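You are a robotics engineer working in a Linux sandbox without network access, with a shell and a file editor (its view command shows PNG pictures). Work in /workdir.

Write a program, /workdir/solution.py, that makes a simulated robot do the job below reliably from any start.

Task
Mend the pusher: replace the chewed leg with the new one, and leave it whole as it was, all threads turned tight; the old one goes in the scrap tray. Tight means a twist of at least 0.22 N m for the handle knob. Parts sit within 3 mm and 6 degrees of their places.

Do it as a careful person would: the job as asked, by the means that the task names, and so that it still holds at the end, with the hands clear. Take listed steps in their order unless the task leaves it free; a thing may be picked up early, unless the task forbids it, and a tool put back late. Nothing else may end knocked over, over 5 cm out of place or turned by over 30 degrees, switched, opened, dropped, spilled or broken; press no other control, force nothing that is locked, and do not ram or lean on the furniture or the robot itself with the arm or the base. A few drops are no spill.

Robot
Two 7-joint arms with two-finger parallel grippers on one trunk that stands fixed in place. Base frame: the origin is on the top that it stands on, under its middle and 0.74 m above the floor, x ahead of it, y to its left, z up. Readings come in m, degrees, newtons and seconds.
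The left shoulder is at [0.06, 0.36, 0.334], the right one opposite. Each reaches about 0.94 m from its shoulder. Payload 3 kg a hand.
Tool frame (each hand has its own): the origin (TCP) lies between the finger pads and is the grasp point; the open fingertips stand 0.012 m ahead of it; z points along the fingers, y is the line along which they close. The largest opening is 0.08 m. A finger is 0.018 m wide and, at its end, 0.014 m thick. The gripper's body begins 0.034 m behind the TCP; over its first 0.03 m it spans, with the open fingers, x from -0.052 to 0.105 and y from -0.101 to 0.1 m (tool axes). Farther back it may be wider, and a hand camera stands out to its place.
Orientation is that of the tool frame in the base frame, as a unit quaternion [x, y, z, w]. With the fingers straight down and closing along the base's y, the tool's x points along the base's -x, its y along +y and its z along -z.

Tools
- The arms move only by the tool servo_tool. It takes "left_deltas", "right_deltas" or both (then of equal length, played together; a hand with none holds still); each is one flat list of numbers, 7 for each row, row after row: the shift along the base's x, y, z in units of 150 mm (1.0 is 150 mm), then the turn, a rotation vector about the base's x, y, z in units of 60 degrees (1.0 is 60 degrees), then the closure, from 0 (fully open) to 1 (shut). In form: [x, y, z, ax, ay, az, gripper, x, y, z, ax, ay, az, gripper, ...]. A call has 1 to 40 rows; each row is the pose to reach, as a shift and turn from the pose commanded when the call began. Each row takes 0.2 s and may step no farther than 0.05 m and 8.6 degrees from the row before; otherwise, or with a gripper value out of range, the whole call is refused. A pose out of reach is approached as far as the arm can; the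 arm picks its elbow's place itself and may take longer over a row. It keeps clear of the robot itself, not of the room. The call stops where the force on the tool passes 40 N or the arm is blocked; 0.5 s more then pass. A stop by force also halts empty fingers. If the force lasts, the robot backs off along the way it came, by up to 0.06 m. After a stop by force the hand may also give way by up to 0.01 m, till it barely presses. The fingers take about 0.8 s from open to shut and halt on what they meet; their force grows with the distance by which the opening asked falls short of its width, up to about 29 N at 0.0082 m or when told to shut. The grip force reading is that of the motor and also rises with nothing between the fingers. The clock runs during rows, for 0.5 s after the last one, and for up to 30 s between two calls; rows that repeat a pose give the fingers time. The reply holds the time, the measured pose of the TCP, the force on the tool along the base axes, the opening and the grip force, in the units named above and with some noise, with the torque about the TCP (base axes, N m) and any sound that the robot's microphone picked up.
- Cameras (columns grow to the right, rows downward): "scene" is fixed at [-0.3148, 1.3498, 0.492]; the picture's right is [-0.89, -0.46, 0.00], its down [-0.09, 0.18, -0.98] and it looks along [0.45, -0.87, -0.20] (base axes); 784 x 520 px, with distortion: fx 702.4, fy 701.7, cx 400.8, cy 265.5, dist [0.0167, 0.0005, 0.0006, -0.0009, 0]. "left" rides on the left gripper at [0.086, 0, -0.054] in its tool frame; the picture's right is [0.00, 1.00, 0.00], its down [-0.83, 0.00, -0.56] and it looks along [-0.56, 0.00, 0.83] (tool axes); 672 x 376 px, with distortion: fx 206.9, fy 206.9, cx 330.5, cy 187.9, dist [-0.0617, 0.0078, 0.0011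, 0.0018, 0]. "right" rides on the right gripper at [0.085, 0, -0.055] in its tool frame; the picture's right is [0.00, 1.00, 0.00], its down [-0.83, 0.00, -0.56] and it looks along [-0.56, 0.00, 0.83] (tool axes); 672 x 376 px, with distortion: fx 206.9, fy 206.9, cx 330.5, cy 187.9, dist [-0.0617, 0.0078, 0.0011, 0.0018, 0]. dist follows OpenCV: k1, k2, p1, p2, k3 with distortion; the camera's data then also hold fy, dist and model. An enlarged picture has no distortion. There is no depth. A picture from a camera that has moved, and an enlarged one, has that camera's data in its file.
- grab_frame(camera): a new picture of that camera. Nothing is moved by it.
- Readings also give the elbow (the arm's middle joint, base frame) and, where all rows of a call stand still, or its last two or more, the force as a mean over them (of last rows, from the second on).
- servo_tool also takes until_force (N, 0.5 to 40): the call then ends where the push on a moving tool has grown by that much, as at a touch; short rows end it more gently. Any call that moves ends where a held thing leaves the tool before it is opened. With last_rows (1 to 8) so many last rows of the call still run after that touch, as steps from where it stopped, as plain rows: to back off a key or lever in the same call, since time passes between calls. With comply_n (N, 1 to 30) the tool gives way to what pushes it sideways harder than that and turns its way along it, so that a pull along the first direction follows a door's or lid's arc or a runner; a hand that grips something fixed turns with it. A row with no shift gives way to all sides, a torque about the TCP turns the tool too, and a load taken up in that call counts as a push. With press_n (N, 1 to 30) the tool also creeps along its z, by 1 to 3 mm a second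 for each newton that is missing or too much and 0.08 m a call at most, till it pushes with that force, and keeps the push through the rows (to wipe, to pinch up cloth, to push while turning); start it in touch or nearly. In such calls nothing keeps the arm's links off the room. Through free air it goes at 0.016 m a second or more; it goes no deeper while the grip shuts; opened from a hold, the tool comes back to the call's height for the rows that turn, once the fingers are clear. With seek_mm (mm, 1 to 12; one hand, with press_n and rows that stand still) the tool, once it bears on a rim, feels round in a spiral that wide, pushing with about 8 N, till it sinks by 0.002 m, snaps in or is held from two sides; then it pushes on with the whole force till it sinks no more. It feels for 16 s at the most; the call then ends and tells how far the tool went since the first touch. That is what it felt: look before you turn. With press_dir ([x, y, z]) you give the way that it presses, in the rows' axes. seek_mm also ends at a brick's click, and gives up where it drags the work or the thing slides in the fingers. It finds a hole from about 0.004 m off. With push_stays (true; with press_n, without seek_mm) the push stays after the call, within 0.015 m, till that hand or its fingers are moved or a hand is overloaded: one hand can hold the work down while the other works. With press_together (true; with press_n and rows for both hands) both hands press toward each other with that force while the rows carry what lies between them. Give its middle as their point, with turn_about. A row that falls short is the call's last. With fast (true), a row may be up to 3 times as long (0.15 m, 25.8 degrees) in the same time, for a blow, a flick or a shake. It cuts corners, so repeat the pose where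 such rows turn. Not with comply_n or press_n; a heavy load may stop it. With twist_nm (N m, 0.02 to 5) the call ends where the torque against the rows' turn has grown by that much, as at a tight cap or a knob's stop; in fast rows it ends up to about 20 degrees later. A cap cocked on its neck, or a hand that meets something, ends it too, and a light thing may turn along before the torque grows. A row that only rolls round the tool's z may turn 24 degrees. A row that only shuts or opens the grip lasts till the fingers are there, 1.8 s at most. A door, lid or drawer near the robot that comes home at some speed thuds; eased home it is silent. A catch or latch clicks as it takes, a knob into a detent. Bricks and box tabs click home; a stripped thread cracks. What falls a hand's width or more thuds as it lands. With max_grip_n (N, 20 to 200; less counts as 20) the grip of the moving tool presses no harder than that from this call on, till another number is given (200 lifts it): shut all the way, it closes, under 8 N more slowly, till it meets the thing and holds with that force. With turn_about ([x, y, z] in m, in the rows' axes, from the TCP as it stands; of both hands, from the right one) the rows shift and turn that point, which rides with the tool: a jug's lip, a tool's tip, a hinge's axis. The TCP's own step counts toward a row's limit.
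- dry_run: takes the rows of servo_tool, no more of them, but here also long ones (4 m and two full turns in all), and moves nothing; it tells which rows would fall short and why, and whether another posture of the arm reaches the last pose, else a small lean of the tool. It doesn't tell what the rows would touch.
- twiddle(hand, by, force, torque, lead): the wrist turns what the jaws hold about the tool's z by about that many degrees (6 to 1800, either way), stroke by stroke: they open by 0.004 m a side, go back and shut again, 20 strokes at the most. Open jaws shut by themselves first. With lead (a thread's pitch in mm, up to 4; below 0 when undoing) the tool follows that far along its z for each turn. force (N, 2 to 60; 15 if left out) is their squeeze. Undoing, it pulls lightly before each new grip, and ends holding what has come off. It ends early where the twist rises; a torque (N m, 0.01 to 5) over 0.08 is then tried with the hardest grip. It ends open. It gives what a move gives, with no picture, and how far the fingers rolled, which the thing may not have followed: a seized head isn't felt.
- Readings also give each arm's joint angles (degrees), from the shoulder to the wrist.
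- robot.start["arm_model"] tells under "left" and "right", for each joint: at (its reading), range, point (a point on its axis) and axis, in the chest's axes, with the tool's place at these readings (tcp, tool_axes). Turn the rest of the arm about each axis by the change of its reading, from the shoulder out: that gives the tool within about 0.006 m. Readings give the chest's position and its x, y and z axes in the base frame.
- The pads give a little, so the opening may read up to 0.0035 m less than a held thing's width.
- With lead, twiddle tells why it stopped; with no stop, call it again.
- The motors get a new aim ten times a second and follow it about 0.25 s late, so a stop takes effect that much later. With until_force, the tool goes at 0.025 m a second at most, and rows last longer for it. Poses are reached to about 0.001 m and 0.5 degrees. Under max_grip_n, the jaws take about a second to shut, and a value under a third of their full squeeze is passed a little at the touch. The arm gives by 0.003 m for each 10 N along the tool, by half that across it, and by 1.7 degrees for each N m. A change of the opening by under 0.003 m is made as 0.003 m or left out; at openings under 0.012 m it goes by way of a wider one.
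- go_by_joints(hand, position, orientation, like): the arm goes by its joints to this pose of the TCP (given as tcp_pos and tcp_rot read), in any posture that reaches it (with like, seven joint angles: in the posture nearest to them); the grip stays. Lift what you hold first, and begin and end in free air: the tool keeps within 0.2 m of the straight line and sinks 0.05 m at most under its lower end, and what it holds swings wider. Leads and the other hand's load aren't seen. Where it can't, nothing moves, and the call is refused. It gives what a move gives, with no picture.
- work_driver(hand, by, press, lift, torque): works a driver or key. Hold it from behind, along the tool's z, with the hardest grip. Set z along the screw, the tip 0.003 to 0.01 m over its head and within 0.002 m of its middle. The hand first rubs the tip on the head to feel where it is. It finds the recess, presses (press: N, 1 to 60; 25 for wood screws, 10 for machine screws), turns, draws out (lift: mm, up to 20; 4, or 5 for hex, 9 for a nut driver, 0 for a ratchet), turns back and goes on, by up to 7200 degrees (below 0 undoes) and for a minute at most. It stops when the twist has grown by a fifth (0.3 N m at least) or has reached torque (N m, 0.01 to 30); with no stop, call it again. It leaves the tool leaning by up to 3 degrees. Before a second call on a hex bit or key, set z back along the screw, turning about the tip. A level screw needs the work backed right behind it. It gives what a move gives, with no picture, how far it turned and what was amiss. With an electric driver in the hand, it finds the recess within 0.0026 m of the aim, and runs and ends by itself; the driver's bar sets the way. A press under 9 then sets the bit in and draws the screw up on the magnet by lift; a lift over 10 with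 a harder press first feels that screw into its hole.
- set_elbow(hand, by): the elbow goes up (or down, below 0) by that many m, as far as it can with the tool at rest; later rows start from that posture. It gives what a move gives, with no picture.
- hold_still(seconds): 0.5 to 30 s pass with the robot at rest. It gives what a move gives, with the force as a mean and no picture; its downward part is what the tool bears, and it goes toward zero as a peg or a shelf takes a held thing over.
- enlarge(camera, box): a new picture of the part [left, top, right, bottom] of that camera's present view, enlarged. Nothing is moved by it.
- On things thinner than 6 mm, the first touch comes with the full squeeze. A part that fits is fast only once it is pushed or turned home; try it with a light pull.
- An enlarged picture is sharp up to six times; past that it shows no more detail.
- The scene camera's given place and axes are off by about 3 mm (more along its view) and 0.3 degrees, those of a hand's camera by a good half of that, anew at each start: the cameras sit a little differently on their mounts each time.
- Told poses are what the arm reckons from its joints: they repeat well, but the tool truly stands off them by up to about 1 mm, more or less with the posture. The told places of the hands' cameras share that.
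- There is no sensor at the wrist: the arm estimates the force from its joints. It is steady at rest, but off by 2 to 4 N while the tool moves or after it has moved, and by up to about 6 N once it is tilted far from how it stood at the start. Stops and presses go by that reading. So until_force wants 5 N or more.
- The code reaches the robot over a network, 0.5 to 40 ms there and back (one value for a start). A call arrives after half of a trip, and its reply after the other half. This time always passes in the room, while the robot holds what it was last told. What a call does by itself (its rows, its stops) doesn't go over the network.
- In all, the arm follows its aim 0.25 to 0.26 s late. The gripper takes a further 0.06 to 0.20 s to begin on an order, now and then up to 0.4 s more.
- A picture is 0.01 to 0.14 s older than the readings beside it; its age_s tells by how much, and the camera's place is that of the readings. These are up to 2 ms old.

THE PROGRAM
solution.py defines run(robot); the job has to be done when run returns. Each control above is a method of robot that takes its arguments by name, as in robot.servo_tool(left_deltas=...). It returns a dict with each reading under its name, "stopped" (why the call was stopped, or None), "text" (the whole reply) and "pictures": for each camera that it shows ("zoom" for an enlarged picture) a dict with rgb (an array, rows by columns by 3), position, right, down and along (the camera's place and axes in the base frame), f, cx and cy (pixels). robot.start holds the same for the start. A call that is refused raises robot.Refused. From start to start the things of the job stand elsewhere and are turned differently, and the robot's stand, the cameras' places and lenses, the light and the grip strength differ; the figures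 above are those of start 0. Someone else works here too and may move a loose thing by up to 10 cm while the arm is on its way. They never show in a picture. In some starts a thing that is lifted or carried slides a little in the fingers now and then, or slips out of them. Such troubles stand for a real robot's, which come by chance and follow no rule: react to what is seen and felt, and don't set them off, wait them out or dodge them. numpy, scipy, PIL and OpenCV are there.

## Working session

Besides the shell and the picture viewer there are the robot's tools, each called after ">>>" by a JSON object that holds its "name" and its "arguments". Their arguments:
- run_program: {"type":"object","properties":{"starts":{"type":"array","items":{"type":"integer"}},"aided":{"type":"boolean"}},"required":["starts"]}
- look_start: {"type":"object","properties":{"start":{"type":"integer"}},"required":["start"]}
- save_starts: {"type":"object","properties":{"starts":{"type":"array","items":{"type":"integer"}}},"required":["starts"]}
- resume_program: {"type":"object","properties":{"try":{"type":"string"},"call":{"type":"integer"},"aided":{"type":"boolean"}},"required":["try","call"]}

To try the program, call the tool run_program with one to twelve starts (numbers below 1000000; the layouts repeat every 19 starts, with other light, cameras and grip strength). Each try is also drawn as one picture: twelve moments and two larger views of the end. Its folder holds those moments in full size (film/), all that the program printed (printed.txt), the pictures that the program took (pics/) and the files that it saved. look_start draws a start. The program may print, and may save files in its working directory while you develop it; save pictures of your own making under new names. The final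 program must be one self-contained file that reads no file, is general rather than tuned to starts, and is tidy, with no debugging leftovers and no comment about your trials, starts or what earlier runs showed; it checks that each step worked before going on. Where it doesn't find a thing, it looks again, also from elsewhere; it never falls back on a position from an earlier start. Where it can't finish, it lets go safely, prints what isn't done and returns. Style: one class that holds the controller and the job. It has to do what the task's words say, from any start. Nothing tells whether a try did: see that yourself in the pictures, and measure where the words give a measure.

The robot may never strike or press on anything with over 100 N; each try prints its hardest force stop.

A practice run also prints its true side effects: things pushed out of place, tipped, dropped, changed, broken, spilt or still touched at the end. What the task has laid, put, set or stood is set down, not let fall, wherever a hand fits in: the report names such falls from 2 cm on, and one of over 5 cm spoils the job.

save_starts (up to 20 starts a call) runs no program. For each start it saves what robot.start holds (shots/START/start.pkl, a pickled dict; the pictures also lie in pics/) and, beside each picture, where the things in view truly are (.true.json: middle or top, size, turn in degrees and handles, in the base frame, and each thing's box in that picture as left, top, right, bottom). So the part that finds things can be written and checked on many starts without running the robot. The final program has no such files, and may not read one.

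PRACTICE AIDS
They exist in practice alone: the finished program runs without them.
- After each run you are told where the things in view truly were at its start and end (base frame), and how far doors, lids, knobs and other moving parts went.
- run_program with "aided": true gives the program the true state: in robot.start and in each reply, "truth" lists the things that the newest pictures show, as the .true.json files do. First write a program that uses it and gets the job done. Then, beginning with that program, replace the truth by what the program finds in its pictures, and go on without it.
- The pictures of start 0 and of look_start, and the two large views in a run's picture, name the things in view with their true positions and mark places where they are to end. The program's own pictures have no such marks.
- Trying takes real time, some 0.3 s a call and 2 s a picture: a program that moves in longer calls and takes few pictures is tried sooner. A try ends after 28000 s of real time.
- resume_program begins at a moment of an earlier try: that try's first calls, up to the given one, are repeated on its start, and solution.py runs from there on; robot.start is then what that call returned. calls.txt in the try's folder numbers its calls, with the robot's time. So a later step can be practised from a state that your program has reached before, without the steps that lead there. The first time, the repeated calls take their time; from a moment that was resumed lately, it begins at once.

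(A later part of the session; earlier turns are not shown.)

```bash
cd /workdir && sed -n 1,420p src/c_job.py
```

```text
KNOBS = ("first knob", "second knob")
# How each thing is taken: the TCP's height over its foot and offsets along it, its width between
# the pads, the jaws' opening, and the height over its seat from which it is put in.
GRIPS = {
    "sole": SimpleNamespace(z=0.12, offsets=(0.0,), width=0.022, opening=0.05, entry=0.0),
    "handle": SimpleNamespace(z=0.066, offsets=(0.012,), width=0.022, opening=0.05, entry=0.03),
    "riser": SimpleNamespace(z=0.029, offsets=(0.02,), width=0.03, opening=0.05, entry=0.056),
    **dict.fromkeys(("old leg", "new leg"), SimpleNamespace(
        z=0.0435, offsets=(0.02, 0.04, 0.06), width=0.013, opening=0.031, entry=0.035)),
    **dict.fromkeys(KNOBS, SimpleNamespace(
        z=0.026, offsets=(0.0,), width=0.033, opening=0.046, entry=0.02))}

# Leeway of a fit along and about a thing's own axes, in m and radians.
STANDING = (0.02, 0.02, 0.0007, 0.002, 0.002, 0.3)
IN_HAND = (0.01, 0.001, 0.003, 0.008, 0.08, 0.008)
KNOB_IN_HAND = (0.003, 0.003, 0.001, 0.005, 0.005, 0.5)
SEATED = (0.002, 0.002, 0.004, 0.002, 0.02, 0.02)
KNOB_SEATED = (0.0005, 0.0005, 0.005, 0.002, 0.002, 0.5)
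MOUNT = (0.0015, 0.0015, 0.0015, 0.003, 0.003, 0.003)
SURE, LIKELY = 0.5, 0.33  # shares of a thing's edges that a picture has to bear out

PITCH = 0.00125
THREAD = 2150  # degrees from a knob's first bite to its seat
SPIN = 216  # a quick stroke: three of a knob's five lobes
SPIN_HEIGHT = 0.0985  # the hand's body clears the handle all round, the fingertips hold a knob
FIRM_HEIGHT = 0.0855  # the pads cover a knob's whole head, the body stays beside the handle
TIGHT = 0.45  # N m, with the margin that the press and the coarse torque reading call for

CELL = 0.005
MAP_X, MAP_Y = np.arange(-0.2, 0.85, CELL), np.arange(-0.8, 0.8, CELL)
GRID = np.stack(np.meshgrid(MAP_X, MAP_Y, [0.0], indexing="ij"), axis=-1)[:, :, 0]
# The underside of a hand with its fingers down, from the TCP.
UNDERSIDE = np.array(
    [(x, y, -0.034) for x in (-0.025, 0, 0.025) for y in np.linspace(-0.1, 0.1, 11)]
    + [(x, y, -0.045) for x in (-0.052, 0.05, 0.075, 0.105) for y in (-0.018, 0.018)]
    + [(0, y, 0.012) for y in np.linspace(-0.036, 0.036, 7)])


def grip_on(name, yaw, along):
    """The tool's pose in the frame of a thing that it takes."""
    return frame(yaw=yaw) @ frame(x=along, z=GRIPS[name].z) @ DOWN


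def raised(pose, height):
    return frame(z=height) @ pose


def heights_under(heights, poses, points):
    """By how much a height map stands above the points, at each of the poses."""
    world = points @ np.swapaxes(poses[:, :3, :3], 1, 2) + poses[:, None, :3, 3]
    i = np.clip(np.round((world[..., 0] - MAP_X[0]) / CELL), 0, len(MAP_X) - 1).astype(int)
    j = np.clip(np.round((world[..., 1] - MAP_Y[0]) / CELL), 0, len(MAP_Y) - 1).astype(int)
    return heights[i, j] - world[..., 2]


def widened(heights, margin):
    size = 2 * round(margin / CELL) + 1
    return cv2.dilate(heights, cv2.getStructuringElement(cv2.MORPH_ELLIPSE, (size, size)))


def crowding(heights, poses, points):
    """A cost for each pose: 10 or more where the points would touch, less where they come near."""
    cost = np.zeros(len(poses))
    for margin, weight in ((0.005, 10), (0.015, 1.5), (0.03, 0.3)):
        hits = heights_under(widened(heights, margin), poses, points) > 0.003
        cost += weight * (hits.any(axis=1) + 3 * hits.mean(axis=1))
    return cost


class PusherMender:
    """Takes the pusher apart, swaps its leg and puts it together again, one hand at a time."""

    def __init__(self, robot):
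        self.robot = robot
        self.state = robot.start
        self.base = {h: np.array(robot.start["arm_model"][h]["point"][0][:2]) for h in HANDS}
        self.aim = {hand: self.tool(hand) for hand in HANDS}
        self.opening = dict.fromkeys(HANDS, 0.08)
        self.mount = dict.fromkeys(HANDS, np.eye(4))
        self.parked = set()
        self.hand = "left"
        # Each known thing rests on a holder (None for the table, a hand, or the sole) at a pose.
        self.holder, self.local = {}, {}
        self.bare = np.zeros(GRID.shape[:2], bool)
        self.clutter = np.zeros(GRID.shape[:2], np.float32)

    # ---- What is where

    def tool(self, hand):
        pose = frame(*self.state[hand + "_tcp_pos"])
        pose[:3, :3] = Rotation.from_quat(self.state[hand + "_tcp_rot"]).as_matrix()
        return pose

    def reading(self, name):
        return self.state[f"{self.hand}_{name}"]

    def pose(self, name):
        if name is None:
            return np.eye(4)
        if name in HANDS:
            return self.tool(name)
        return self.pose(self.holder[name]) @ self.local[name]

    def put(self, name, holder, pose):
        self.holder[name], self.local[name] = holder, np.linalg.inv(self.pose(holder)) @ pose

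    def held(self):
        return next((name for name in self.holder if self.holder[name] == self.hand), None)

    def root(self, name):
        return "sole" if self.holder[name] == "sole" else name

    def group(self, name):
        return [name] + [part for part in self.holder if self.holder[part] == name]

    def model(self, name):
        """A thing and what rides on it, as (shape, pose) in its own frame."""
        return [(SHAPES[part], np.eye(4) if part == name else self.local[part])
                for part in self.group(name)]

    def scene(self, without=()):
        return [(SHAPES[name], self.pose(name)) for name in self.holder if name not in without]

    def footprint(self, name):
        corners = np.vstack([carry(pose, piece.corners)
                             for shape, pose in self.model(name) for piece in shape])
        xs, ys = (np.linspace(a, b, int((b - a) / 0.014) + 2)
                  for a, b in zip(corners.min(axis=0)[:2], corners.max(axis=0)))
        return np.array([(x, y, 0) for x in xs for y in ys])

    def heights(self, without=(), robot=True):
        """A height map of all that stands on the table."""
        heights = self.clutter.copy()
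        for shape, pose in self.scene([*without, *(self.group(self.held()) if self.held() else ())]):
            for piece in shape:
                corners = carry(pose, piece.corners)
                cells = np.round((corners[:, 1::-1] - (MAP_Y[0], MAP_X[0])) / CELL).astype(np.int32)
                heights = np.maximum(heights, cv2.fillConvexPoly(
                    np.zeros_like(heights), cv2.convexHull(cells), corners[:, 2].max()))
        return np.where(robot & self.robot_cells(0), np.float32(0.6), heights)

    def robot_cells(self, margin):
        """The map's cells under the arms' feet and the post between them."""
        discs = [(self.base[hand], 0.095) for hand in HANDS] + [((0, 0), 0.055)]
        return np.any([np.linalg.norm(GRID[..., :2] - centre, axis=-1) < radius + margin
                       for centre, radius in discs], axis=0)

    # ---- Moving

    def bearing(self, hand, xy):
        away = self.base[hand] - xy
        return np.degrees(np.arctan2(away[..., 1], away[..., 0]))

    def wrist(self, hand, poses):
        """The last joint's angle at tool poses with the fingers down."""
        yaw = np.degrees(np.arctan2(poses[..., 1, 0], poses[..., 0, 0]))
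        return wrap(SIDE[hand] * (yaw - self.bearing(hand, poses[..., :2, 3])), -225)

    def with_wrist(self, hand, x, y, z, wrist):
        return frame(x, y, z, self.bearing(hand, np.array([x, y])) + SIDE[hand] * wrist) @ DOWN

    def strain(self, hand, poses):
        """A cost for each tool pose: 10 or more where the arm is at or past its limits."""
        reach, other = (np.linalg.norm(poses[:, :2, 3] - self.base[h], axis=1)
                        for h in (hand, HANDS[hand == "left"]))
        return (np.interp(reach, (0.265, 0.28, 0.3, 0.34, 0.45, 0.68, 0.75, 0.79),
                          (30, 8, 1, 0.1, 0, 0.3, 2, 30))
                + np.interp(other, (0.17, 0.21, 0.25, 0.3), (30, 4, 1, 0))
                + np.interp(self.wrist(hand, poses), (-208, -198, -175, 75, 105, 117),
                            (30, 1.5, 0, 0, 1.5, 30)))

    def across(self, start, goal):
        """Close-set (x, y, z, yaw) from one tool pose to another, round the robot's own parts."""
        share = np.linspace(0, 1, 120)
        path = start[:3, 3] + share[:, None] * (goal[:3, 3] - start[:3, 3])
        for centre, radius in (((0, 0), 0.21), *((self.base[hand], 0.3) for hand in HANDS)):
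            distance = np.linalg.norm(path[:, :2] - centre, axis=1)
            travel = np.linalg.norm(path[-1, :2] - path[0, :2]) * share
            least = np.minimum(radius, np.minimum(distance[0] + 0.7 * travel,
                                                  distance[-1] + 0.7 * travel[::-1]))
            path[:, :2] = centre + (path[:, :2] - centre) * np.maximum(1, least / distance)[:, None]
        wrist = np.interp(share, (0, 1), self.wrist(self.hand, np.array([start, goal])))
        yaw = np.unwrap(self.bearing(self.hand, path[:, :2]), period=360) + SIDE[self.hand] * wrist
        return np.column_stack([path, yaw])

    def rows_along(self, path, start, goal, step):
        """Poses along a path, a servo row apart, whose lean goes over from start's to goal's."""
        moves = np.diff(path, axis=0)
        cost = np.maximum(np.linalg.norm(moves[:, :3], axis=1) / step, abs(moves[:, 3]) / 7.8)
        leans = [offset(frame(yaw=heading(end)) @ DOWN, end) * [0, 0, 0, 1, 1, 1]
                 for end in (start, goal)]
        cost = np.r_[0, np.cumsum(cost + 1e-6)]
        count = int(np.ceil(cost[-1] + np.degrees(np.linalg.norm(leans[1] - leans[0])) / 3))
        return [frame(*(np.interp(share * cost[-1], cost, axis) for axis in path.T)) @ DOWN
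                @ nudge(leans[0] + share * (leans[1] - leans[0]))
                for share in np.arange(1, count + 1) / count]

    def straight(self, start, goal, step=0.04):
        turn = wrap(heading(goal) - heading(start))
        path = np.array([[*start[:3, 3], heading(start)], [*goal[:3, 3], heading(start) + turn]])
        return self.rows_along(path, start, goal, step)

    def route(self, start, goal, load=None, grip=None):
        """Poses from start to goal over all that is in the way; a load is carried low."""
        path = self.across(start, goal)
        points, floor = UNDERSIDE, 0.16
        if load:
            points = np.vstack([points, carry(np.linalg.inv(grip), self.footprint(load))])
            floor = 0
        level = np.array([frame(x, y, 0, yaw) @ DOWN for x, y, _, yaw in path])
        heights = widened(self.heights(self.group(load) if load else (), robot=False), 0.02)
        need = np.maximum(heights_under(heights, level, points).max(axis=1) + 0.018,
                          min(floor, max(start[2, 3], goal[2, 3])))
        need[[0, -1]] = np.maximum(need[[0, -1]], (start[2, 3], goal[2, 3]))
        way = np.r_[0, np.cumsum(np.linalg.norm(np.diff(path, axis=0) * [1, 1, 0, 0.002], axis=1))]
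        path[:, 2] = (need - (1.2 if load else 0.6) * abs(way[:, None] - way)).max(axis=1)
        path = np.vstack([[*start[:3, 3], path[0, 3]], path, [*goal[:3, 3], path[-1, 3]]])
        return self.rows_along(path, start, goal, 0.03 if load else 0.045)

    def deltas(self, poses, openings):
        aim, rows, turn = self.aim[self.hand], [], np.zeros(3)
        for pose, opening in zip(poses, openings):
            short = Rotation.from_matrix(pose[:3, :3] @ aim[:3, :3].T).as_rotvec(degrees=True)
            long = short * (1 - 360 / max(np.linalg.norm(short), 1e-9))
            turn = min((short, long), key=lambda way: np.linalg.norm(way - turn) - 1e-3 * (way is short))
            rows += [*(pose[:3, 3] - aim[:3, 3]) / 0.15, *turn / 60, 1 - opening / 0.08]
        return {self.hand + "_deltas": [float(value) for value in rows]}

    def reachable(self, poses):
        poses = poses[::-int(np.ceil(len(poses) / 40))][::-1]
        try:
            reply = self.robot.dry_run(**self.deltas(poses, [0.05] * len(poses)))
        except self.robot.Refused:
            return False
        return "fall short" not in reply["text"]

    def servo(self, poses, openings=None, **options):
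        """Run the working hand through poses. True if a stop asked for in options ended that."""
        hand, load = self.hand, self.held()
        openings = openings or [self.opening[hand]] * len(poses)
        self.parked.discard(hand)
        for first in range(0, len(poses), 40):
            rows = slice(first, first + 40)
            self.state = self.robot.servo_tool(**self.deltas(poses[rows], openings[rows]), **options)
            self.opening[hand] = openings[rows][-1]
            aim, tool = poses[rows][-1], self.tool(hand)
            error = offset(aim, tool)
            astray = np.linalg.norm(error[:3]) > 0.004 or np.linalg.norm(error[3:]) > 0.05
            known = not (astray or self.state["stopped"] or "press_n" in options)
            self.aim[hand] = aim @ nudge(0.25 * error) if known else tool
            if load and self.reading("finger_gap") < 0.004:
                self.put(load, None, frame(*tool[:2, 3], 0, heading(self.pose(load))))
                raise RuntimeError(f"the {load} slipped out of the fingers")
            if options and self.state["stopped"]:
                return True
            if not known and not options:
                raise RuntimeError(f"the {hand} hand was stopped: {self.state['stopped']}")
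        return False

    def move(self, goal, step=0.04, **options):
        return self.servo(self.straight(self.aim[self.hand], goal, step), **options)

    def travel(self, goal):
        load = self.held()
        poses = self.route(self.aim[self.hand], goal, load, load and np.linalg.inv(self.local[load]))
        if not self.reachable(poses):
            raise RuntimeError(f"the {self.hand} hand has no way to {goal[:3, 3].round(2)}")
        self.servo(poses)

    def set_jaws(self, opening):
        self.servo([self.aim[self.hand]], [opening])

    def use(self, hand):
        """Make this the working hand, with the other one out of its way."""
        self.hand = HANDS[hand == "left"]
        self.park()
        self.hand = hand

    def park(self):
        if self.hand not in self.parked:
            x, y = self.base[self.hand] + (-0.06, SIDE[self.hand] * 0.34)
            self.rise(0.2)
            self.travel(self.with_wrist(self.hand, x, y, 0.4, -45))
            self.parked.add(self.hand)

    def rise(self, height):
        aim = self.aim[self.hand]
        if aim[2, 3] < height:
            self.move(raised(aim, height - aim[2, 3]))

    # ---- Looking

    def look(self):
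        picture = self.robot.grab_frame(camera=self.hand)["pictures"][self.hand]
        return make_view(picture, self.tool(self.hand), self.reading("finger_gap"),
                         self.mount[self.hand])

    def best_fit(self, views, name, guesses, slack, reaches):
        """Fit a thing from each guess; gives the best pose and how well it is borne out."""
        scene, others = self.model(name), self.scene(self.group(name))
        return max((fit(views, scene, others, guess, slack, reaches)[:2] for guess in guesses),
                   key=lambda result: result[1])

    def variants(self, name, pose):
        """The turns of a pose that only a close fit can tell apart."""
        if name in KNOBS:
            return [pose @ frame(yaw=yaw) for yaw in (0, 24, -24)]
        return [pose, pose @ frame(yaw=180)] if name in ("old leg", "new leg") else [pose]

    def seek(self, views, name, radius):
        """Search the views for a thing on the table, this far round where it was."""
        last = self.pose(name)
        others = self.scene(self.group(name))
        low = np.maximum(last[:2, 3] - radius, (-0.06, -0.55))
        high = np.minimum(last[:2, 3] + radius, (0.7, 0.5))
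        yaws = heading(last) + (np.arange(-36, 36, 18) if name in KNOBS else np.arange(-90, 90, 5))
        places = search([masked(view, others, 1) for view in views], self.model(name),
                        low, high, yaws, 3)
        pose, support = self.best_fit(views, name, [guess for place in places for guess in
                                                    self.variants(name, place)], STANDING, (9, 5, 3, 2))
        if support > LIKELY:
            self.put(name, None, pose)
        return support > LIKELY

    def find(self, name, view):
        """Bring a standing thing's pose up to date from a view; gives how far it has moved."""
        last = self.pose(name)
        pose, support = self.best_fit([view], name, self.variants(name, last), STANDING, (8, 4, 2, 2))
        if support > SURE:
            self.put(name, None, pose)
        elif not self.seek([view], name, 0.12) and not self.seek(self.overview(), name, 1.0):
            raise RuntimeError(f"the {name} is nowhere to be seen")
        step = offset(last, self.pose(name))
        return np.linalg.norm(step[:2]) + (0 if name in KNOBS else 0.1 * abs(step[5]))

    def overview(self):
        """High views of the whole workplace by the working hand."""
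        views = []
        self.rise(0.25)
        for y, yaw in ((0.19, 90), (0.19, 0), (-0.17, 0), (-0.17, -90)):
            self.travel(frame(0.38, SIDE[self.hand] * y, 0.36, SIDE[self.hand] * yaw) @ DOWN)
            views.append(self.look())
        return views

    def survey(self):
        """Find the pusher, the tray and the new leg, and map what else is on the table."""
        for self.hand in HANDS:
            self.rise(0.38)
        outer, inner = sorted(HANDS, key=lambda hand: -SIDE[hand] * self.aim[hand][1, 3])
        self.hand = inner
        self.move(frame(0.45, SIDE[inner] * 0.15, 0.38, heading(self.aim[inner])) @ DOWN)
        self.use(inner)
        views = self.overview()
        for name in ("sole", "tray", "new leg"):
            self.put(name, None, frame(0.3))
            if name == "sole":
                for part in SEATS.keys() - {"sole", "new leg"}:
                    self.holder[part], self.local[part] = "sole", SEATS[part]
            if not self.seek(views, name, 1.0):
                self.use(outer if self.hand == inner else inner)
                views = self.overview()
                if not self.seek(views, name, 1.0):
                    raise RuntimeError(f"the {name} is nowhere to be seen")
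        self.map_table(views)

    def map_table(self, views):
        """Mark the bare table, and take all else as a slope that may rise away from the robot."""
        match, seen = evidence([masked(view, self.scene(), 3) for view in views], GRID, TABLE)
        beside = widened(np.float32(top_view(self.scene(), MAP_X, MAP_Y)[0]), 0.05) > 0
        bare = (match * seen > 0.5).any(axis=0) | (beside & ~seen.any(axis=0))
        self.bare = ndimage.binary_opening(ndimage.binary_closing(bare), iterations=2)
        row = np.arange(len(MAP_X))[:, None]
        last_bare = np.maximum.accumulate(np.where(self.bare, row, -1), axis=0)
        slope = np.minimum(0.012 + 1.5 * CELL * (row - last_bare), 0.28)
        self.clutter = np.float32(slope * (~self.bare & (last_bare >= 0) & ~self.robot_cells(0.05)))

    def calibrate(self):
        """Find the hand camera's true seat from three views of the pusher round one spot."""
        spots = np.array([self.with_wrist(self.hand, x, y, 0.21, -45) for x in np.arange(0.2, 0.43, 0.01)
                          for y in np.arange(-0.25, 0.25, 0.01)])
        cost = (np.linalg.norm(spots[:, :2, 3] - self.pose("sole")[:2, 3], axis=1)
                + np.max([0.3 - np.linalg.norm(spots[:, :2, 3] - self.base[hand], axis=1)
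                          for hand in HANDS], axis=0).clip(-0.02) * 5)
        views, moved = [], []
        for wrist in (-165, -45, 70):
            self.travel(self.with_wrist(self.hand, *spots[cost.argmin(), :3, 3], wrist))
            views.append(self.look())
            moved.append(self.find("sole", views[-1]))
        if max(moved[1:]) > 0.012:
            raise RuntimeError("the pusher moved between the views")
        pose, support, mount = fit(views, self.model("sole"), self.scene(self.group("sole")),
                                   self.pose("sole"), STANDING, (6, 3, 2, 2), MOUNT)
        if support < SURE:
            raise RuntimeError("the views of the pusher do not agree")
        self.mount[self.hand] = self.mount[self.hand] @ mount
        scars = [self.scars(views, pose @ SEATS[leg]) for leg in ("old leg", "good leg")]
        self.put("sole", None, pose)
        if scars[1] > scars[0]:
            self.put("sole", None, pose @ frame(yaw=180))
            for knob in KNOBS:
                self.local[knob] = self.local[knob] @ frame(yaw=180)

    def scars(self, views, leg):
        """The share of a leg's top that the saw has marked black."""
        points = carry(leg, np.array([(x, 0.002 * y, 0.043) for x in np.arange(-0.085, 0.085, 0.001)
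                                      for y in (-1, 1)]))
        match, seen = evidence(views, points[None], ORANGE)
        for shown, view in zip(seen, views):
            eye = view.camera[:3, 3]
            shown &= cast(self.scene(), eye, points - eye)[0] > 0.97
        return (seen & (match < 0.3)).sum() / max(seen.sum(), 1)

    def see_in_hand(self, name, view):
        """Fit the held thing, which may have slid or tipped between the pads."""
        pose = self.pose(name)
        if name in KNOBS:
            guesses, slack = self.variants(name, pose), KNOB_IN_HAND
        else:
            guesses, slack = [pose], IN_HAND
```

```bash
cd /workdir && sed -n 421,900p src/c_job.py; cat src/dev.py
```

```text
        found, support = self.best_fit([view], name, guesses, slack, (10, 5, 3, 2))
        if support < SURE:
            tool, local = self.tool(self.hand), self.local[name]
            guesses = [tool @ nudge([x, 0, z, 0, lean, 0]) @ local for x in (-0.012, 0, 0.012)
                       for z in (0, 0.004) for lean in (-0.12, 0, 0.12)]
            found, support = self.best_fit([view], name, guesses, slack, (20, 10, 5, 3, 2))
        if support > LIKELY:
            self.put(name, self.hand, found)
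        return support > LIKELY

    def see_seated(self, name, view):
        """Fit a part where it sits on the sole; gives its step from its proper seat."""
        seat = self.pose("sole") @ SEATS[name]
        guesses = self.variants(name, self.pose(name)) if name in KNOBS else [seat]
        pose, support = self.best_fit([view], name, guesses,
                                      KNOB_SEATED if name in KNOBS else SEATED, (8, 4, 2, 2))
        if support < LIKELY:
            raise RuntimeError(f"the {name} is not on the pusher")
        self.put(name, "sole", pose)
        return offset(seat, pose)

    # ---- Choosing

    def free_spots(self, name):
        """Places on the bare table for a thing, with a cost for each."""
        heights = np.maximum(self.heights(self.group(name)), np.float32(0.02) * ~self.bare)
        cells = np.argwhere(widened(heights, 0.025)[::4, ::4] == 0) * 4
        turns = [0] if name in KNOBS else np.arange(0, 360, 15)
        poses = np.array([frame(yaw=yaw) for yaw in turns])[None].repeat(len(cells), axis=0)
        poses[:, :, :2, 3] = GRID[cells[:, 0], cells[:, 1], None, :2]
        poses = poses.reshape(-1, 4, 4)
        cost = crowding(heights, poses, self.footprint(name))
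        cost += 3 * np.linalg.norm(poses[:, :2, 3] - self.pose(name)[:2, 3], axis=1)
        elbow_room = 0.175 if name == "handle" else 0.075
        for other in {"sole", "tray", "new leg"} - {name}:
            distance = np.linalg.norm(poses[:, :2, 3] - self.pose(other)[:2, 3], axis=1)
            cost += 40 * np.maximum(elbow_room - distance, 0)
        return poses, cost

    def choose(self, name, goals, costs, onto=None):
        """The easiest hand, grip and goal for moving a thing, or None if there is no way."""
        if self.held():
            grips = [(self.hand, np.linalg.inv(self.local[name]), 0)]
        else:
            here = self.heights(self.group(self.root(name)))
            grips = [(hand, grip_on(name, yaw, along), 25 * along + 0.7 * (hand != self.hand))
                     for hand in HANDS for along in GRIPS[name].offsets
                     for yaw in range(0, 360, 18 if name in KNOBS else 180)]
            grips = [(hand, grip, cost + self.effort(hand, (self.pose(name) @ grip)[None], here)[0])
                     for hand, grip, cost in grips]
            grips = sorted(grips, key=lambda option: option[2])[:12]
        there = self.heights(self.group(name) + (self.group(onto) if onto else []))
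        keep = np.argsort(costs)[:2500]
        goals, costs, options = goals[keep], costs[keep], []
        for hand, grip, cost in grips:
            total = cost + costs + self.effort(hand, goals @ grip, there)
            options += [(total[i], hand, grip, goals[i]) for i in np.argsort(total)[:3]]
        for cost, hand, grip, goal in sorted(options, key=lambda option: option[0])[:10]:
            if cost < 25:
                self.use(hand)
                if self.reachable(self.errand(name, grip, goal)):
                    return SimpleNamespace(grip=grip, goal=goal, cost=cost)
        return None

    def effort(self, hand, poses, heights):
        return self.strain(hand, poses) + crowding(heights, poses, UNDERSIDE)

    def errand(self, name, grip, goal):
        """The poses that the working hand would pass in bringing a thing to a goal."""
        start, poses = self.aim[self.hand], []
        if not self.held():
            take = self.pose(name) @ grip
            poses, start = self.route(start, raised(take, 0.07)) + [take] * 3, raised(take, 0.05)
        return poses + self.route(start, raised(goal @ grip, 0.04), name, grip) + [goal @ grip]

    # ---- Taking and putting

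    def pick(self, name, grip):
        """Look at a thing from just above, take it and lift it clear."""
        style, root = GRIPS[name], self.root(name)
        self.opening[self.hand] = 0.08
        self.travel(raised(self.pose(name) @ grip, 0.07))
        view, before = self.look(), self.pose(name)
        if self.find(root, view) > 0.015:
            raise RuntimeError(f"the {root} is not where it was")
        if root != name:
            self.see_seated(name, view)
        if name == "old leg" and root != name and self.scars([view], self.pose(name)) < 0.05:
            raise RuntimeError("this leg shows no saw marks")
        pose = self.pose(name)
        pose = frame(*pose[:3, 3], heading(before if name in KNOBS else pose))
        self.opening[self.hand] = style.opening
        self.move(raised(pose @ grip, 0.025))
        if self.move(pose @ grip, 0.005, until_force=9):
            raise RuntimeError(f"the fingers landed on the {name}")
        self.grasp(name)
        self.local[name] = np.linalg.inv(grip) @ frame(yaw=heading(self.pose(name)) - heading(pose))
        self.holder[name] = self.hand
        self.move(raised(self.aim[self.hand], style.entry if root != name else 0.012), 0.008)
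        view = self.look()
        if not self.see_in_hand(name, view):
            raise RuntimeError(f"the {name} does not sit well in the hand")
        if root != name:
            self.find(root, view)

    def grasp(self, name):
        self.set_jaws(0)
        self.check_gap(name)

    def check_gap(self, name):
        if abs(self.reading("finger_gap") - GRIPS[name].width) > 0.004:
            raise RuntimeError(f"the fingers missed the {name}")

    def lower(self, goal):
        """Go down until the load bears on something; gives how far short of the goal that is."""
        self.move(raised(goal, 0.006), 0.004, until_force=7) or self.move(
            raised(goal, -0.005), 0.002, until_force=7)
        return self.tool(self.hand)[2, 3] - goal[2, 3]

    def release(self, name, holder, pose):
        self.put(name, holder, pose)
        self.set_jaws(GRIPS[name].opening)
        self.move(raised(self.aim[self.hand], 0.07))
        self.opening[self.hand] = 0.08

    def set_down(self, name, goal, onto=None):
        """Stand the held thing on the table, or in the tray."""
        grip = np.linalg.inv(self.local[name])
        self.travel(raised(goal @ grip, 0.04 if onto else 0.015))
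        if onto:
            view, within = self.look(), np.linalg.inv(self.pose(onto)) @ goal
            if self.find(onto, view) > 0.015:
                raise RuntimeError(f"the {onto} is not where it was")
            self.see_in_hand(name, view)
            goal, grip = self.pose(onto) @ within, np.linalg.inv(self.local[name])
            self.move(raised(goal @ grip, 0.035))
        if abs(self.lower(goal @ grip)) > 0.006:
            raise RuntimeError(f"the {name} did not come to stand")
        self.release(name, None, goal)

    def insert(self, name, goal):
        """Line the held part up with its seat by eye and slide it down into it."""
        style = GRIPS[name]
        within = np.linalg.inv(self.pose("sole")) @ goal
        self.travel(raised(goal @ np.linalg.inv(self.local[name]), style.entry + 0.012))
        for shift in ((0, 0), (0, 0), (0, -1), (1, 0), (-1, 0), (0, 1), (1.5, -1), (-1.5, -1)):
            for _ in range(3):
                view = self.look()
                if self.find("sole", view) > 0.015:
                    raise RuntimeError("the pusher is not where it was")
                if not self.see_in_hand(name, view):
                    raise RuntimeError(f"the {name} does not sit well in the hand")
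                goal = self.seat_pose(name, within, 0.001 * np.array(shift))
                step = offset(self.tool(self.hand), raised(goal, style.entry))
                self.move(raised(goal, style.entry), 0.01)
                if np.linalg.norm(step[:2]) + 0.1 * np.linalg.norm(step[3:]) < 0.003:
                    break
            short = self.lower(raised(goal, 0.008 * (name in KNOBS)))
            if short < 0.003:
                return
            self.move(raised(goal, style.entry), 0.01)
        raise RuntimeError(f"the {name} does not go in")

    def seat_pose(self, name, within, shift):
        """The tool pose that puts the held part on its seat."""
        sole = self.pose("sole")
        seat = frame(*sole[:3, 3], heading(sole)) @ frame(*shift) @ within
        if name not in KNOBS:
            return seat @ np.linalg.inv(self.local[name])
        level = frame(yaw=heading(self.aim[self.hand])) @ DOWN
        return frame(*seat[:3, 3] - carry(level, self.local[name][:3, 3])) @ level

    def bring(self, name, aims, onto=None):
        """Take a thing for one of the goals that aims() gives, if need be by way of the table."""
        for _ in range(3):
            if not self.held():
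                plan = self.choose(name, *aims(), onto) or self.choose(name, *self.relay_spots(name))
                if not plan:
                    raise RuntimeError(f"no hand reaches the {name}")
                self.pick(name, plan.grip)
            plan = self.choose(name, *aims(), onto)
            if plan:
                return plan.goal
            self.unload()
        raise RuntimeError(f"there is no way to bring the {name} to its place")

    def relay_spots(self, name):
        """Free places that both hands reach."""
        poses, cost = self.free_spots(name)
        for hand in HANDS:
            reach = np.linalg.norm(poses[:, :2, 3] - self.base[hand], axis=1)
            cost += np.interp(reach, (0.28, 0.36, 0.62, 0.75), (3, 0, 0, 3))
        return poses, cost

    def unload(self):
        name = self.held()
        plan = self.choose(name, *self.turned(name, *self.relay_spots(name)))
        if not plan:
            raise RuntimeError(f"there is no room for the {name}")
        self.set_down(name, plan.goal)

    def turned(self, name, poses, costs):
        """Goals for a knob in every turn, since any will do; other goals as they are."""
        if name not in KNOBS:
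            return poses, costs
        turns = [frame(yaw=heading(self.pose(name)) + yaw) for yaw in range(-180, 180, 30)]
        extra = 0.002 * abs(np.arange(-180, 180, 30))
        poses = np.array([frame(*pose[:3, 3]) for pose in poses])
        return (np.concatenate([poses @ turn for turn in turns]),
                np.concatenate([costs + more for more in extra]))

    # ---- Knobs

    def knob_plans(self, knob, soles, heights):
        """For each hand and facing: its cost of working on a knob, at each pose of the sole."""
        outward = soles @ SEATS[knob] @ frame(z=-0.064, yaw=180 * (knob == KNOBS[0]))
        sweep = np.array([(0.105 * np.cos(a), 0.105 * np.sin(a), SPIN_HEIGHT + 0.034)
                          for a in np.radians(np.arange(0, 360, 12))])
        room = crowding(heights, outward, sweep)
        return {(hand, facing): room + 0.8 * (facing == 180) + np.max(
            [self.effort(hand, outward @ frame(z=FIRM_HEIGHT, yaw=facing + yaw) @ DOWN, heights)
             for yaw in (-36, 0, 36)], axis=0) for hand in HANDS for facing in (0, 180)}

    def over_knob(self, knob, height, facing):
        """The tool pose on a knob's axis, turned by facing from the camera pointing outward."""
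        sole = self.pose("sole")
        x, y, _ = (sole @ SEATS[knob])[:3, 3]
        return frame(x, y, sole[2, 3] + height, heading(sole) + 180 * (knob == KNOBS[0]) + facing) @ DOWN

    def spin_poses(self, knob):
        """The poses of one quick stroke, counterclockwise from above."""
        middle = self.with_wrist(self.hand, *self.over_knob(knob, SPIN_HEIGHT, 0)[:3, 3], -47)
        return [middle @ frame(z=-PITCH * yaw / 360, yaw=-yaw)
                for yaw in np.linspace(-SPIN / 2, SPIN / 2, 10)]

    def reach_knob(self, knob):
        """Bring a hand over a knob on the pusher and look at it; gives the hand's facing."""
        plans = self.knob_plans(knob, self.pose("sole")[None], self.heights(self.group("sole")))
        for hand, facing in sorted(plans, key=lambda key: plans[key][0] + 0.7 * (key[0] != self.hand)):
            self.use(hand)
            hover = self.over_knob(knob, 0.15, facing)
            firm = [self.over_knob(knob, FIRM_HEIGHT, facing + yaw) for yaw in (0, 36, -36)]
            spin = self.spin_poses(knob)[::3]
            if self.reachable(self.route(self.aim[hand], hover)[::-3][::-1] + firm
                              + self.route(firm[-1], spin[0])[::-3][::-1] + spin):
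                break
        else:
            raise RuntimeError(f"no hand reaches the {knob}")
        self.opening[hand] = 0.08
        self.travel(hover)
        view = self.look()
        if self.find("sole", view) > 0.015:
            raise RuntimeError("the pusher is not where it was")
        self.see_seated(knob, view)
        self.opening[hand] = GRIPS[knob].opening
        return facing

    def roll_to(self, goal):
        """Bring the open fingers round a knob to a pose, turning clear above the handle."""
        aim = self.aim[self.hand]
        start, end = self.wrist(self.hand, np.array([aim, goal]))
        level = max(aim[2, 3], goal[2, 3], SPIN_HEIGHT + 0.002 * (abs(end - start) > 100))
        rows = self.straight(aim, self.with_wrist(self.hand, *goal[:2, 3], level, start))
        rows += [self.with_wrist(self.hand, *goal[:2, 3], level, wrist)
                 for wrist in np.linspace(start, end, int(abs(end - start) / 23) + 2)[1:]]
        self.servo(rows)
        if self.move(goal, 0.005, until_force=9):
            raise RuntimeError("the fingers landed on a knob")

    def firm_stroke(self, knob, facing, sense):
        """Turn a knob by one lobe while pressing the pusher onto the table to hold it still.

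        Gives the degrees turned, and whether the knob resisted with the twist that counts as tight.
        """
        start = self.over_knob(knob, FIRM_HEIGHT, facing - 36 * sense)
        if self.aim[self.hand][2, 3] > SPIN_HEIGHT - 0.004:
            self.roll_to(start)
        else:
            self.move(start)
        self.grasp(knob)
        press = float(min(18, 0.56 * self.reading("grip_force")))
        self.servo([self.aim[self.hand]] * 6, press_n=press)
        aim, stop = self.aim[self.hand], {"twist_nm": TIGHT} if sense < 0 else {}
        stopped = self.servo([aim @ frame(yaw=-sense * yaw) for yaw in range(4, 73, 4)],
                             press_n=press, **stop)
        turned = abs(wrap(heading(self.tool(self.hand)) - heading(aim)))
        sunk = start[2, 3] - self.tool(self.hand)[2, 3]
        self.set_jaws(GRIPS[knob].opening)
        if sunk > 0.004:
            raise RuntimeError(f"the {knob} slid between the pads")
        return turned, stopped

    def spin(self, knob, strokes, sense):
        """Run a loose knob along its thread with the fingertips; ends holding it."""
        poses = self.spin_poses(knob)[::sense]
        self.roll_to(poses[0])
        for stroke in range(strokes):
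            back = [poses[-1]] + poses[-2::-1] if stroke else []
            self.servo(back + poses, [GRIPS[knob].opening] * len(back) + [0] * len(poses))
            self.check_gap(knob)

    def unscrew(self, knob):
        facing = self.reach_knob(knob)
        for _ in range(3):
            self.firm_stroke(knob, facing, 1)
        self.spin(knob, int(np.ceil(THREAD / SPIN)), 1)
        self.put(knob, self.hand, frame(*self.tool(self.hand)[:2, 3], self.pose("sole")[2, 3] + 0.072))
        self.move(raised(self.aim[self.hand], GRIPS[knob].entry), 0.005)
        view = self.look()
        self.see_in_hand(knob, view)
        self.find("sole", view)

    def screw_down(self, knob):
        self.reach_knob(knob)
        self.spin(knob, int(THREAD / SPIN), -1)
        self.release(knob, "sole", self.pose("sole") @ SEATS[knob])

    def tighten(self, knob):
        facing, resisted = self.reach_knob(knob), 0
        for _ in range(16):
            turned, stopped = self.firm_stroke(knob, facing, -1)
            resisted = resisted + 1 if stopped and (turned < 30 or not resisted) else int(stopped)
            if resisted == 3:
                self.move(self.over_knob(knob, 0.15, facing))
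                return
        raise RuntimeError(f"the {knob} does not come tight")

    # ---- The job

    def sites(self):
        """Places for the pusher near its own, with the cost of the knob work at each."""
        here = self.pose("sole")
        steps = np.arange(-0.16, 0.161, 0.02)
        moves = np.array([(x, y, yaw) for x in steps for y in steps for yaw in range(-90, 91, 15)])
        poses = np.array([frame(here[0, 3] + x, here[1, 3] + y, 0, heading(here) + yaw)
                          for x, y, yaw in moves])
        heights = self.heights(self.group("sole"))
        work = sum(np.min(list(self.knob_plans(knob, poses, heights).values()), axis=0) for knob in KNOBS)
        room = crowding(np.maximum(heights, np.float32(0.02) * ~self.bare), poses, self.footprint("sole"))
        return poses, work + room + 8 * np.linalg.norm(moves * [1, 1, 0.0015], axis=1)

    def cramped(self):
        """Whether a knob stands where no hand can work on it with ease."""
        heights = self.heights(self.group("sole"))
        return any(min(self.knob_plans(knob, self.pose("sole")[None], heights).values())[0] > 4
                   for knob in KNOBS)

    def move_pusher(self, aims):
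        self.set_down("sole", self.bring("sole", aims))

    def lay_aside(self, name):
        self.set_down(name, self.bring(name, lambda: self.turned(name, *self.free_spots(name))))

    def scrap(self, name):
        def aims():
            steps = np.array([(x, y) for x in (0, -0.012, 0.012) for y in (0, -0.01, 0.01)])
            return (np.array([self.pose("tray") @ frame(x, y, 0.004, yaw) @ frame(y=-0.005)
                              for yaw in (0, 180) for x, y in steps]),
                    np.tile(60 * np.linalg.norm(steps, axis=1), 2))
        self.set_down(name, self.bring(name, aims, "tray"), "tray")

    def assemble(self, name):
        def aims():
            flips = (0, 180) if name in ("riser", "handle") else (0,)
            poses = np.array([self.pose("sole") @ SEATS[name] @ frame(yaw=yaw) for yaw in flips])
            return self.turned(name, poses, np.array(flips) / 180.0)
        self.insert(name, self.bring(name, aims, "sole"))
        self.release(name, "sole", self.pose("sole") @ SEATS[name] @ frame(z=0.008 * (name in KNOBS)))
        view = self.look()
        self.find("sole", view)
        self.see_seated(name, view)

    def attempt(self, step, *arguments):
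        """Do a step; after a setback, get the hand free and try it afresh."""
        for left in range(5, -1, -1):
            try:
                return step(*arguments)
            except RuntimeError as setback:
                print(f"{step.__name__} {' '.join(map(str, arguments))}: {setback}")
                if not left:
                    raise
                self.recover()

    def recover(self):
        if not self.held() and self.opening[self.hand] < 0.03:
            self.set_jaws(0.046)
        self.rise(0.15 if self.held() else 0.18)

    def mend(self):
        self.survey()
        for hand in (self.hand, HANDS[self.hand == "left"]):
            self.use(hand)
            self.attempt(self.calibrate)
        home = None
        if self.cramped():
            home = self.pose("sole")
            self.attempt(self.move_pusher, self.sites)
        for knob in KNOBS:
            self.attempt(self.unscrew, knob)
            self.attempt(self.lay_aside, knob)
        for name in ("handle", "riser"):
            self.attempt(self.lay_aside, name)
        self.attempt(self.scrap, "old leg")
        for name in ("new leg", "riser", "handle"):
            self.attempt(self.assemble, name)
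        for knob in KNOBS:
            self.attempt(self.assemble, knob)
            self.attempt(self.screw_down, knob)
            self.attempt(self.tighten, knob)
        if home is not None:
            self.attempt(self.move_pusher, lambda: (home[None], np.zeros(1)))
        self.park()


def run(robot):
    PusherMender(robot).mend()


# ======== development harness (not part of the final program) ========
import pickle, traceback, time, functools
np.set_printoptions(precision=4, suppress=True, linewidth=200)
TN={"sole":"pusher sole","good leg":"leg","new leg":"leg","old leg":"chewed leg","riser":"riser","handle":"pusher handle","first knob":"handle knob","second knob":"handle knob","tray":"scrap tray"}
TC={"sole":(0,0,0.0385),"good leg":(0,0.005,0.0215),"new leg":(0,0.005,0.0215),"old leg":(0,0.005,0.0215),"riser":(0,0,0.013),"handle":(0,0,0.038),"first knob":(0,0,0.0125),"second knob":(0,0,0.0125),"tray":(0,0,0.015)}
class Spy:
    def __init__(s,robot,log): s._r=robot; s._log=log; s.n=0; s.start=robot.start; s.Refused=robot.Refused; s.truth=None; s.pic=None
    def __getattr__(s,name):
        f=getattr(s._r,name)
        def g(**k):
            s.n+=1
            try: r=f(**k)
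            except s._r.Refused as e: s._log('REFUSED',name,e); raise
            if name=='dry_run':
                if 'fall short' in r['text']: s._log('dry:',r['text'][r['text'].find('(row'):][:150])
            elif name in('grab_frame','enlarge'): s.truth=r.get('truth'); s.pic=r['pictures']
            elif r.get('stopped'):
                h='left' if 'left_deltas' in k else 'right'
                s._log('stop:',r['stopped'][:70],np.array(r[h+'_tcp_pos']),'F',r[h+'_contact_force'],'Tz',r[h+'_ft_torque'][2])
            return r
        return g
class Dev(PusherMender):
    def __init__(s,robot):
        s.out=open('log.txt','w'); s.depth=0; s.shots=[]
        super().__init__(Spy(robot,s.log))
    def log(s,*a): print('%d %.0fs'%(s.robot.n,s.state['time_s']),' '*s.depth,*a,file=s.out,flush=True)
    def err(s,name,pose):
        T=[t for t in (s.robot.truth or []) if t['name']==TN[name]]
        if not T: return ''
        c=carry(pose,np.array(TC[name])); t=min(T,key=lambda t:np.linalg.norm(t['centre']-c))
        e=(c-t['centre'])@pose[:3,:3]*1000; m=72 if name in KNOBS else 180
        return 'err %.1f %.1f %.1f %.1f tilt %s'%(*e,(heading(pose)-t['yaw']+m/2)%m-m/2,t.get('tilt'))
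    def look(s):
        v=super().look(); p=dict(s.robot.pic[s.hand]); p['rgb']=cv2.imencode('.png',np.ascontiguousarray(p['rgb']))[1]
        p.update(call=s.robot.n,hand=s.hand,tool=s.tool(s.hand),gap=s.reading('finger_gap'),mount=s.mount[s.hand],truth=s.robot.truth,poses={n:s.pose(n) for n in s.holder},holder=dict(s.holder),fits=[])
        s.shots.append(p); return v
    def best_fit(s,views,name,guesses,slack,reaches):
        pose,sup=super().best_fit(views,name,guesses,slack,reaches); o=offset(s.pose(name),pose)
        s.log('fit %s/%s n%d sup %.2f d %.1f %.1f %.1f | %.1f %.1f %.1f'%(name,s.holder[name],len(guesses),sup,*o[:3]*1000,*np.degrees(o[3:])),s.err(name,pose))
        s.shots[-1]['fits'].append((name,pose,sup,slack,s.pose(name),{n:s.pose(n) for n in s.holder},s.group(name)))
        return pose,sup
    def save(s,tag):
        pickle.dump({k:getattr(s,k) for k in ('aim','opening','mount','parked','hand','holder','local','bare','clutter')},open('state_%d.pkl'%s.robot.n,'wb'))
def traced(name,args=True,res=False,q=False):
    f=getattr(PusherMender,name)
    @functools.wraps(f)
    def g(s,*a,**k):
        txt=' '.join(x for x in a if isinstance(x,str))
        if args: s.log('>',name,txt,s.hand[0])
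        s.depth+=1
        try: r=f(s,*a,**k)
        except RuntimeError as e:
            if s.depth==1: s.log('SETBACK',e)
            raise
        finally: s.depth-=1
        if res: s.log('<',name,txt,('%s cost %.1f goal %s %.0f'%(s.hand,r.cost,r.goal[:2,3].round(3),heading(r.goal)) if hasattr(r,'cost') else np.round(r,4) if r is not None else None),*(['gap',s.reading('finger_gap'),s.reading('grip_force'),'z',s.tool(s.hand)[2,3],'q',np.round(s.reading('joint angles')).astype(int)] if q else []))
        return r
    setattr(Dev,name,g)
for n in ('survey','calibrate','unscrew','screw_down','tighten','lay_aside','scrap','assemble','move_pusher','overview','unload','recover','insert','pick','set_down'): traced(n)
for n in ('choose','scars','cramped','reach_knob'): traced(n,False,True)
for n in ('lower','firm_stroke','spin','grasp'): traced(n,False,True,True)
def run(robot):
    m=Dev(robot); t=time.process_time()
    try: m.mend()
    except Exception: m.log(traceback.format_exc()); print('FAILED',traceback.format_exc()[-300:])
    m.log('end cpu %.0f'%(time.process_time()-t)); m.save('end')
    pickle.dump(m.shots,open('log.pkl','wb'))
```

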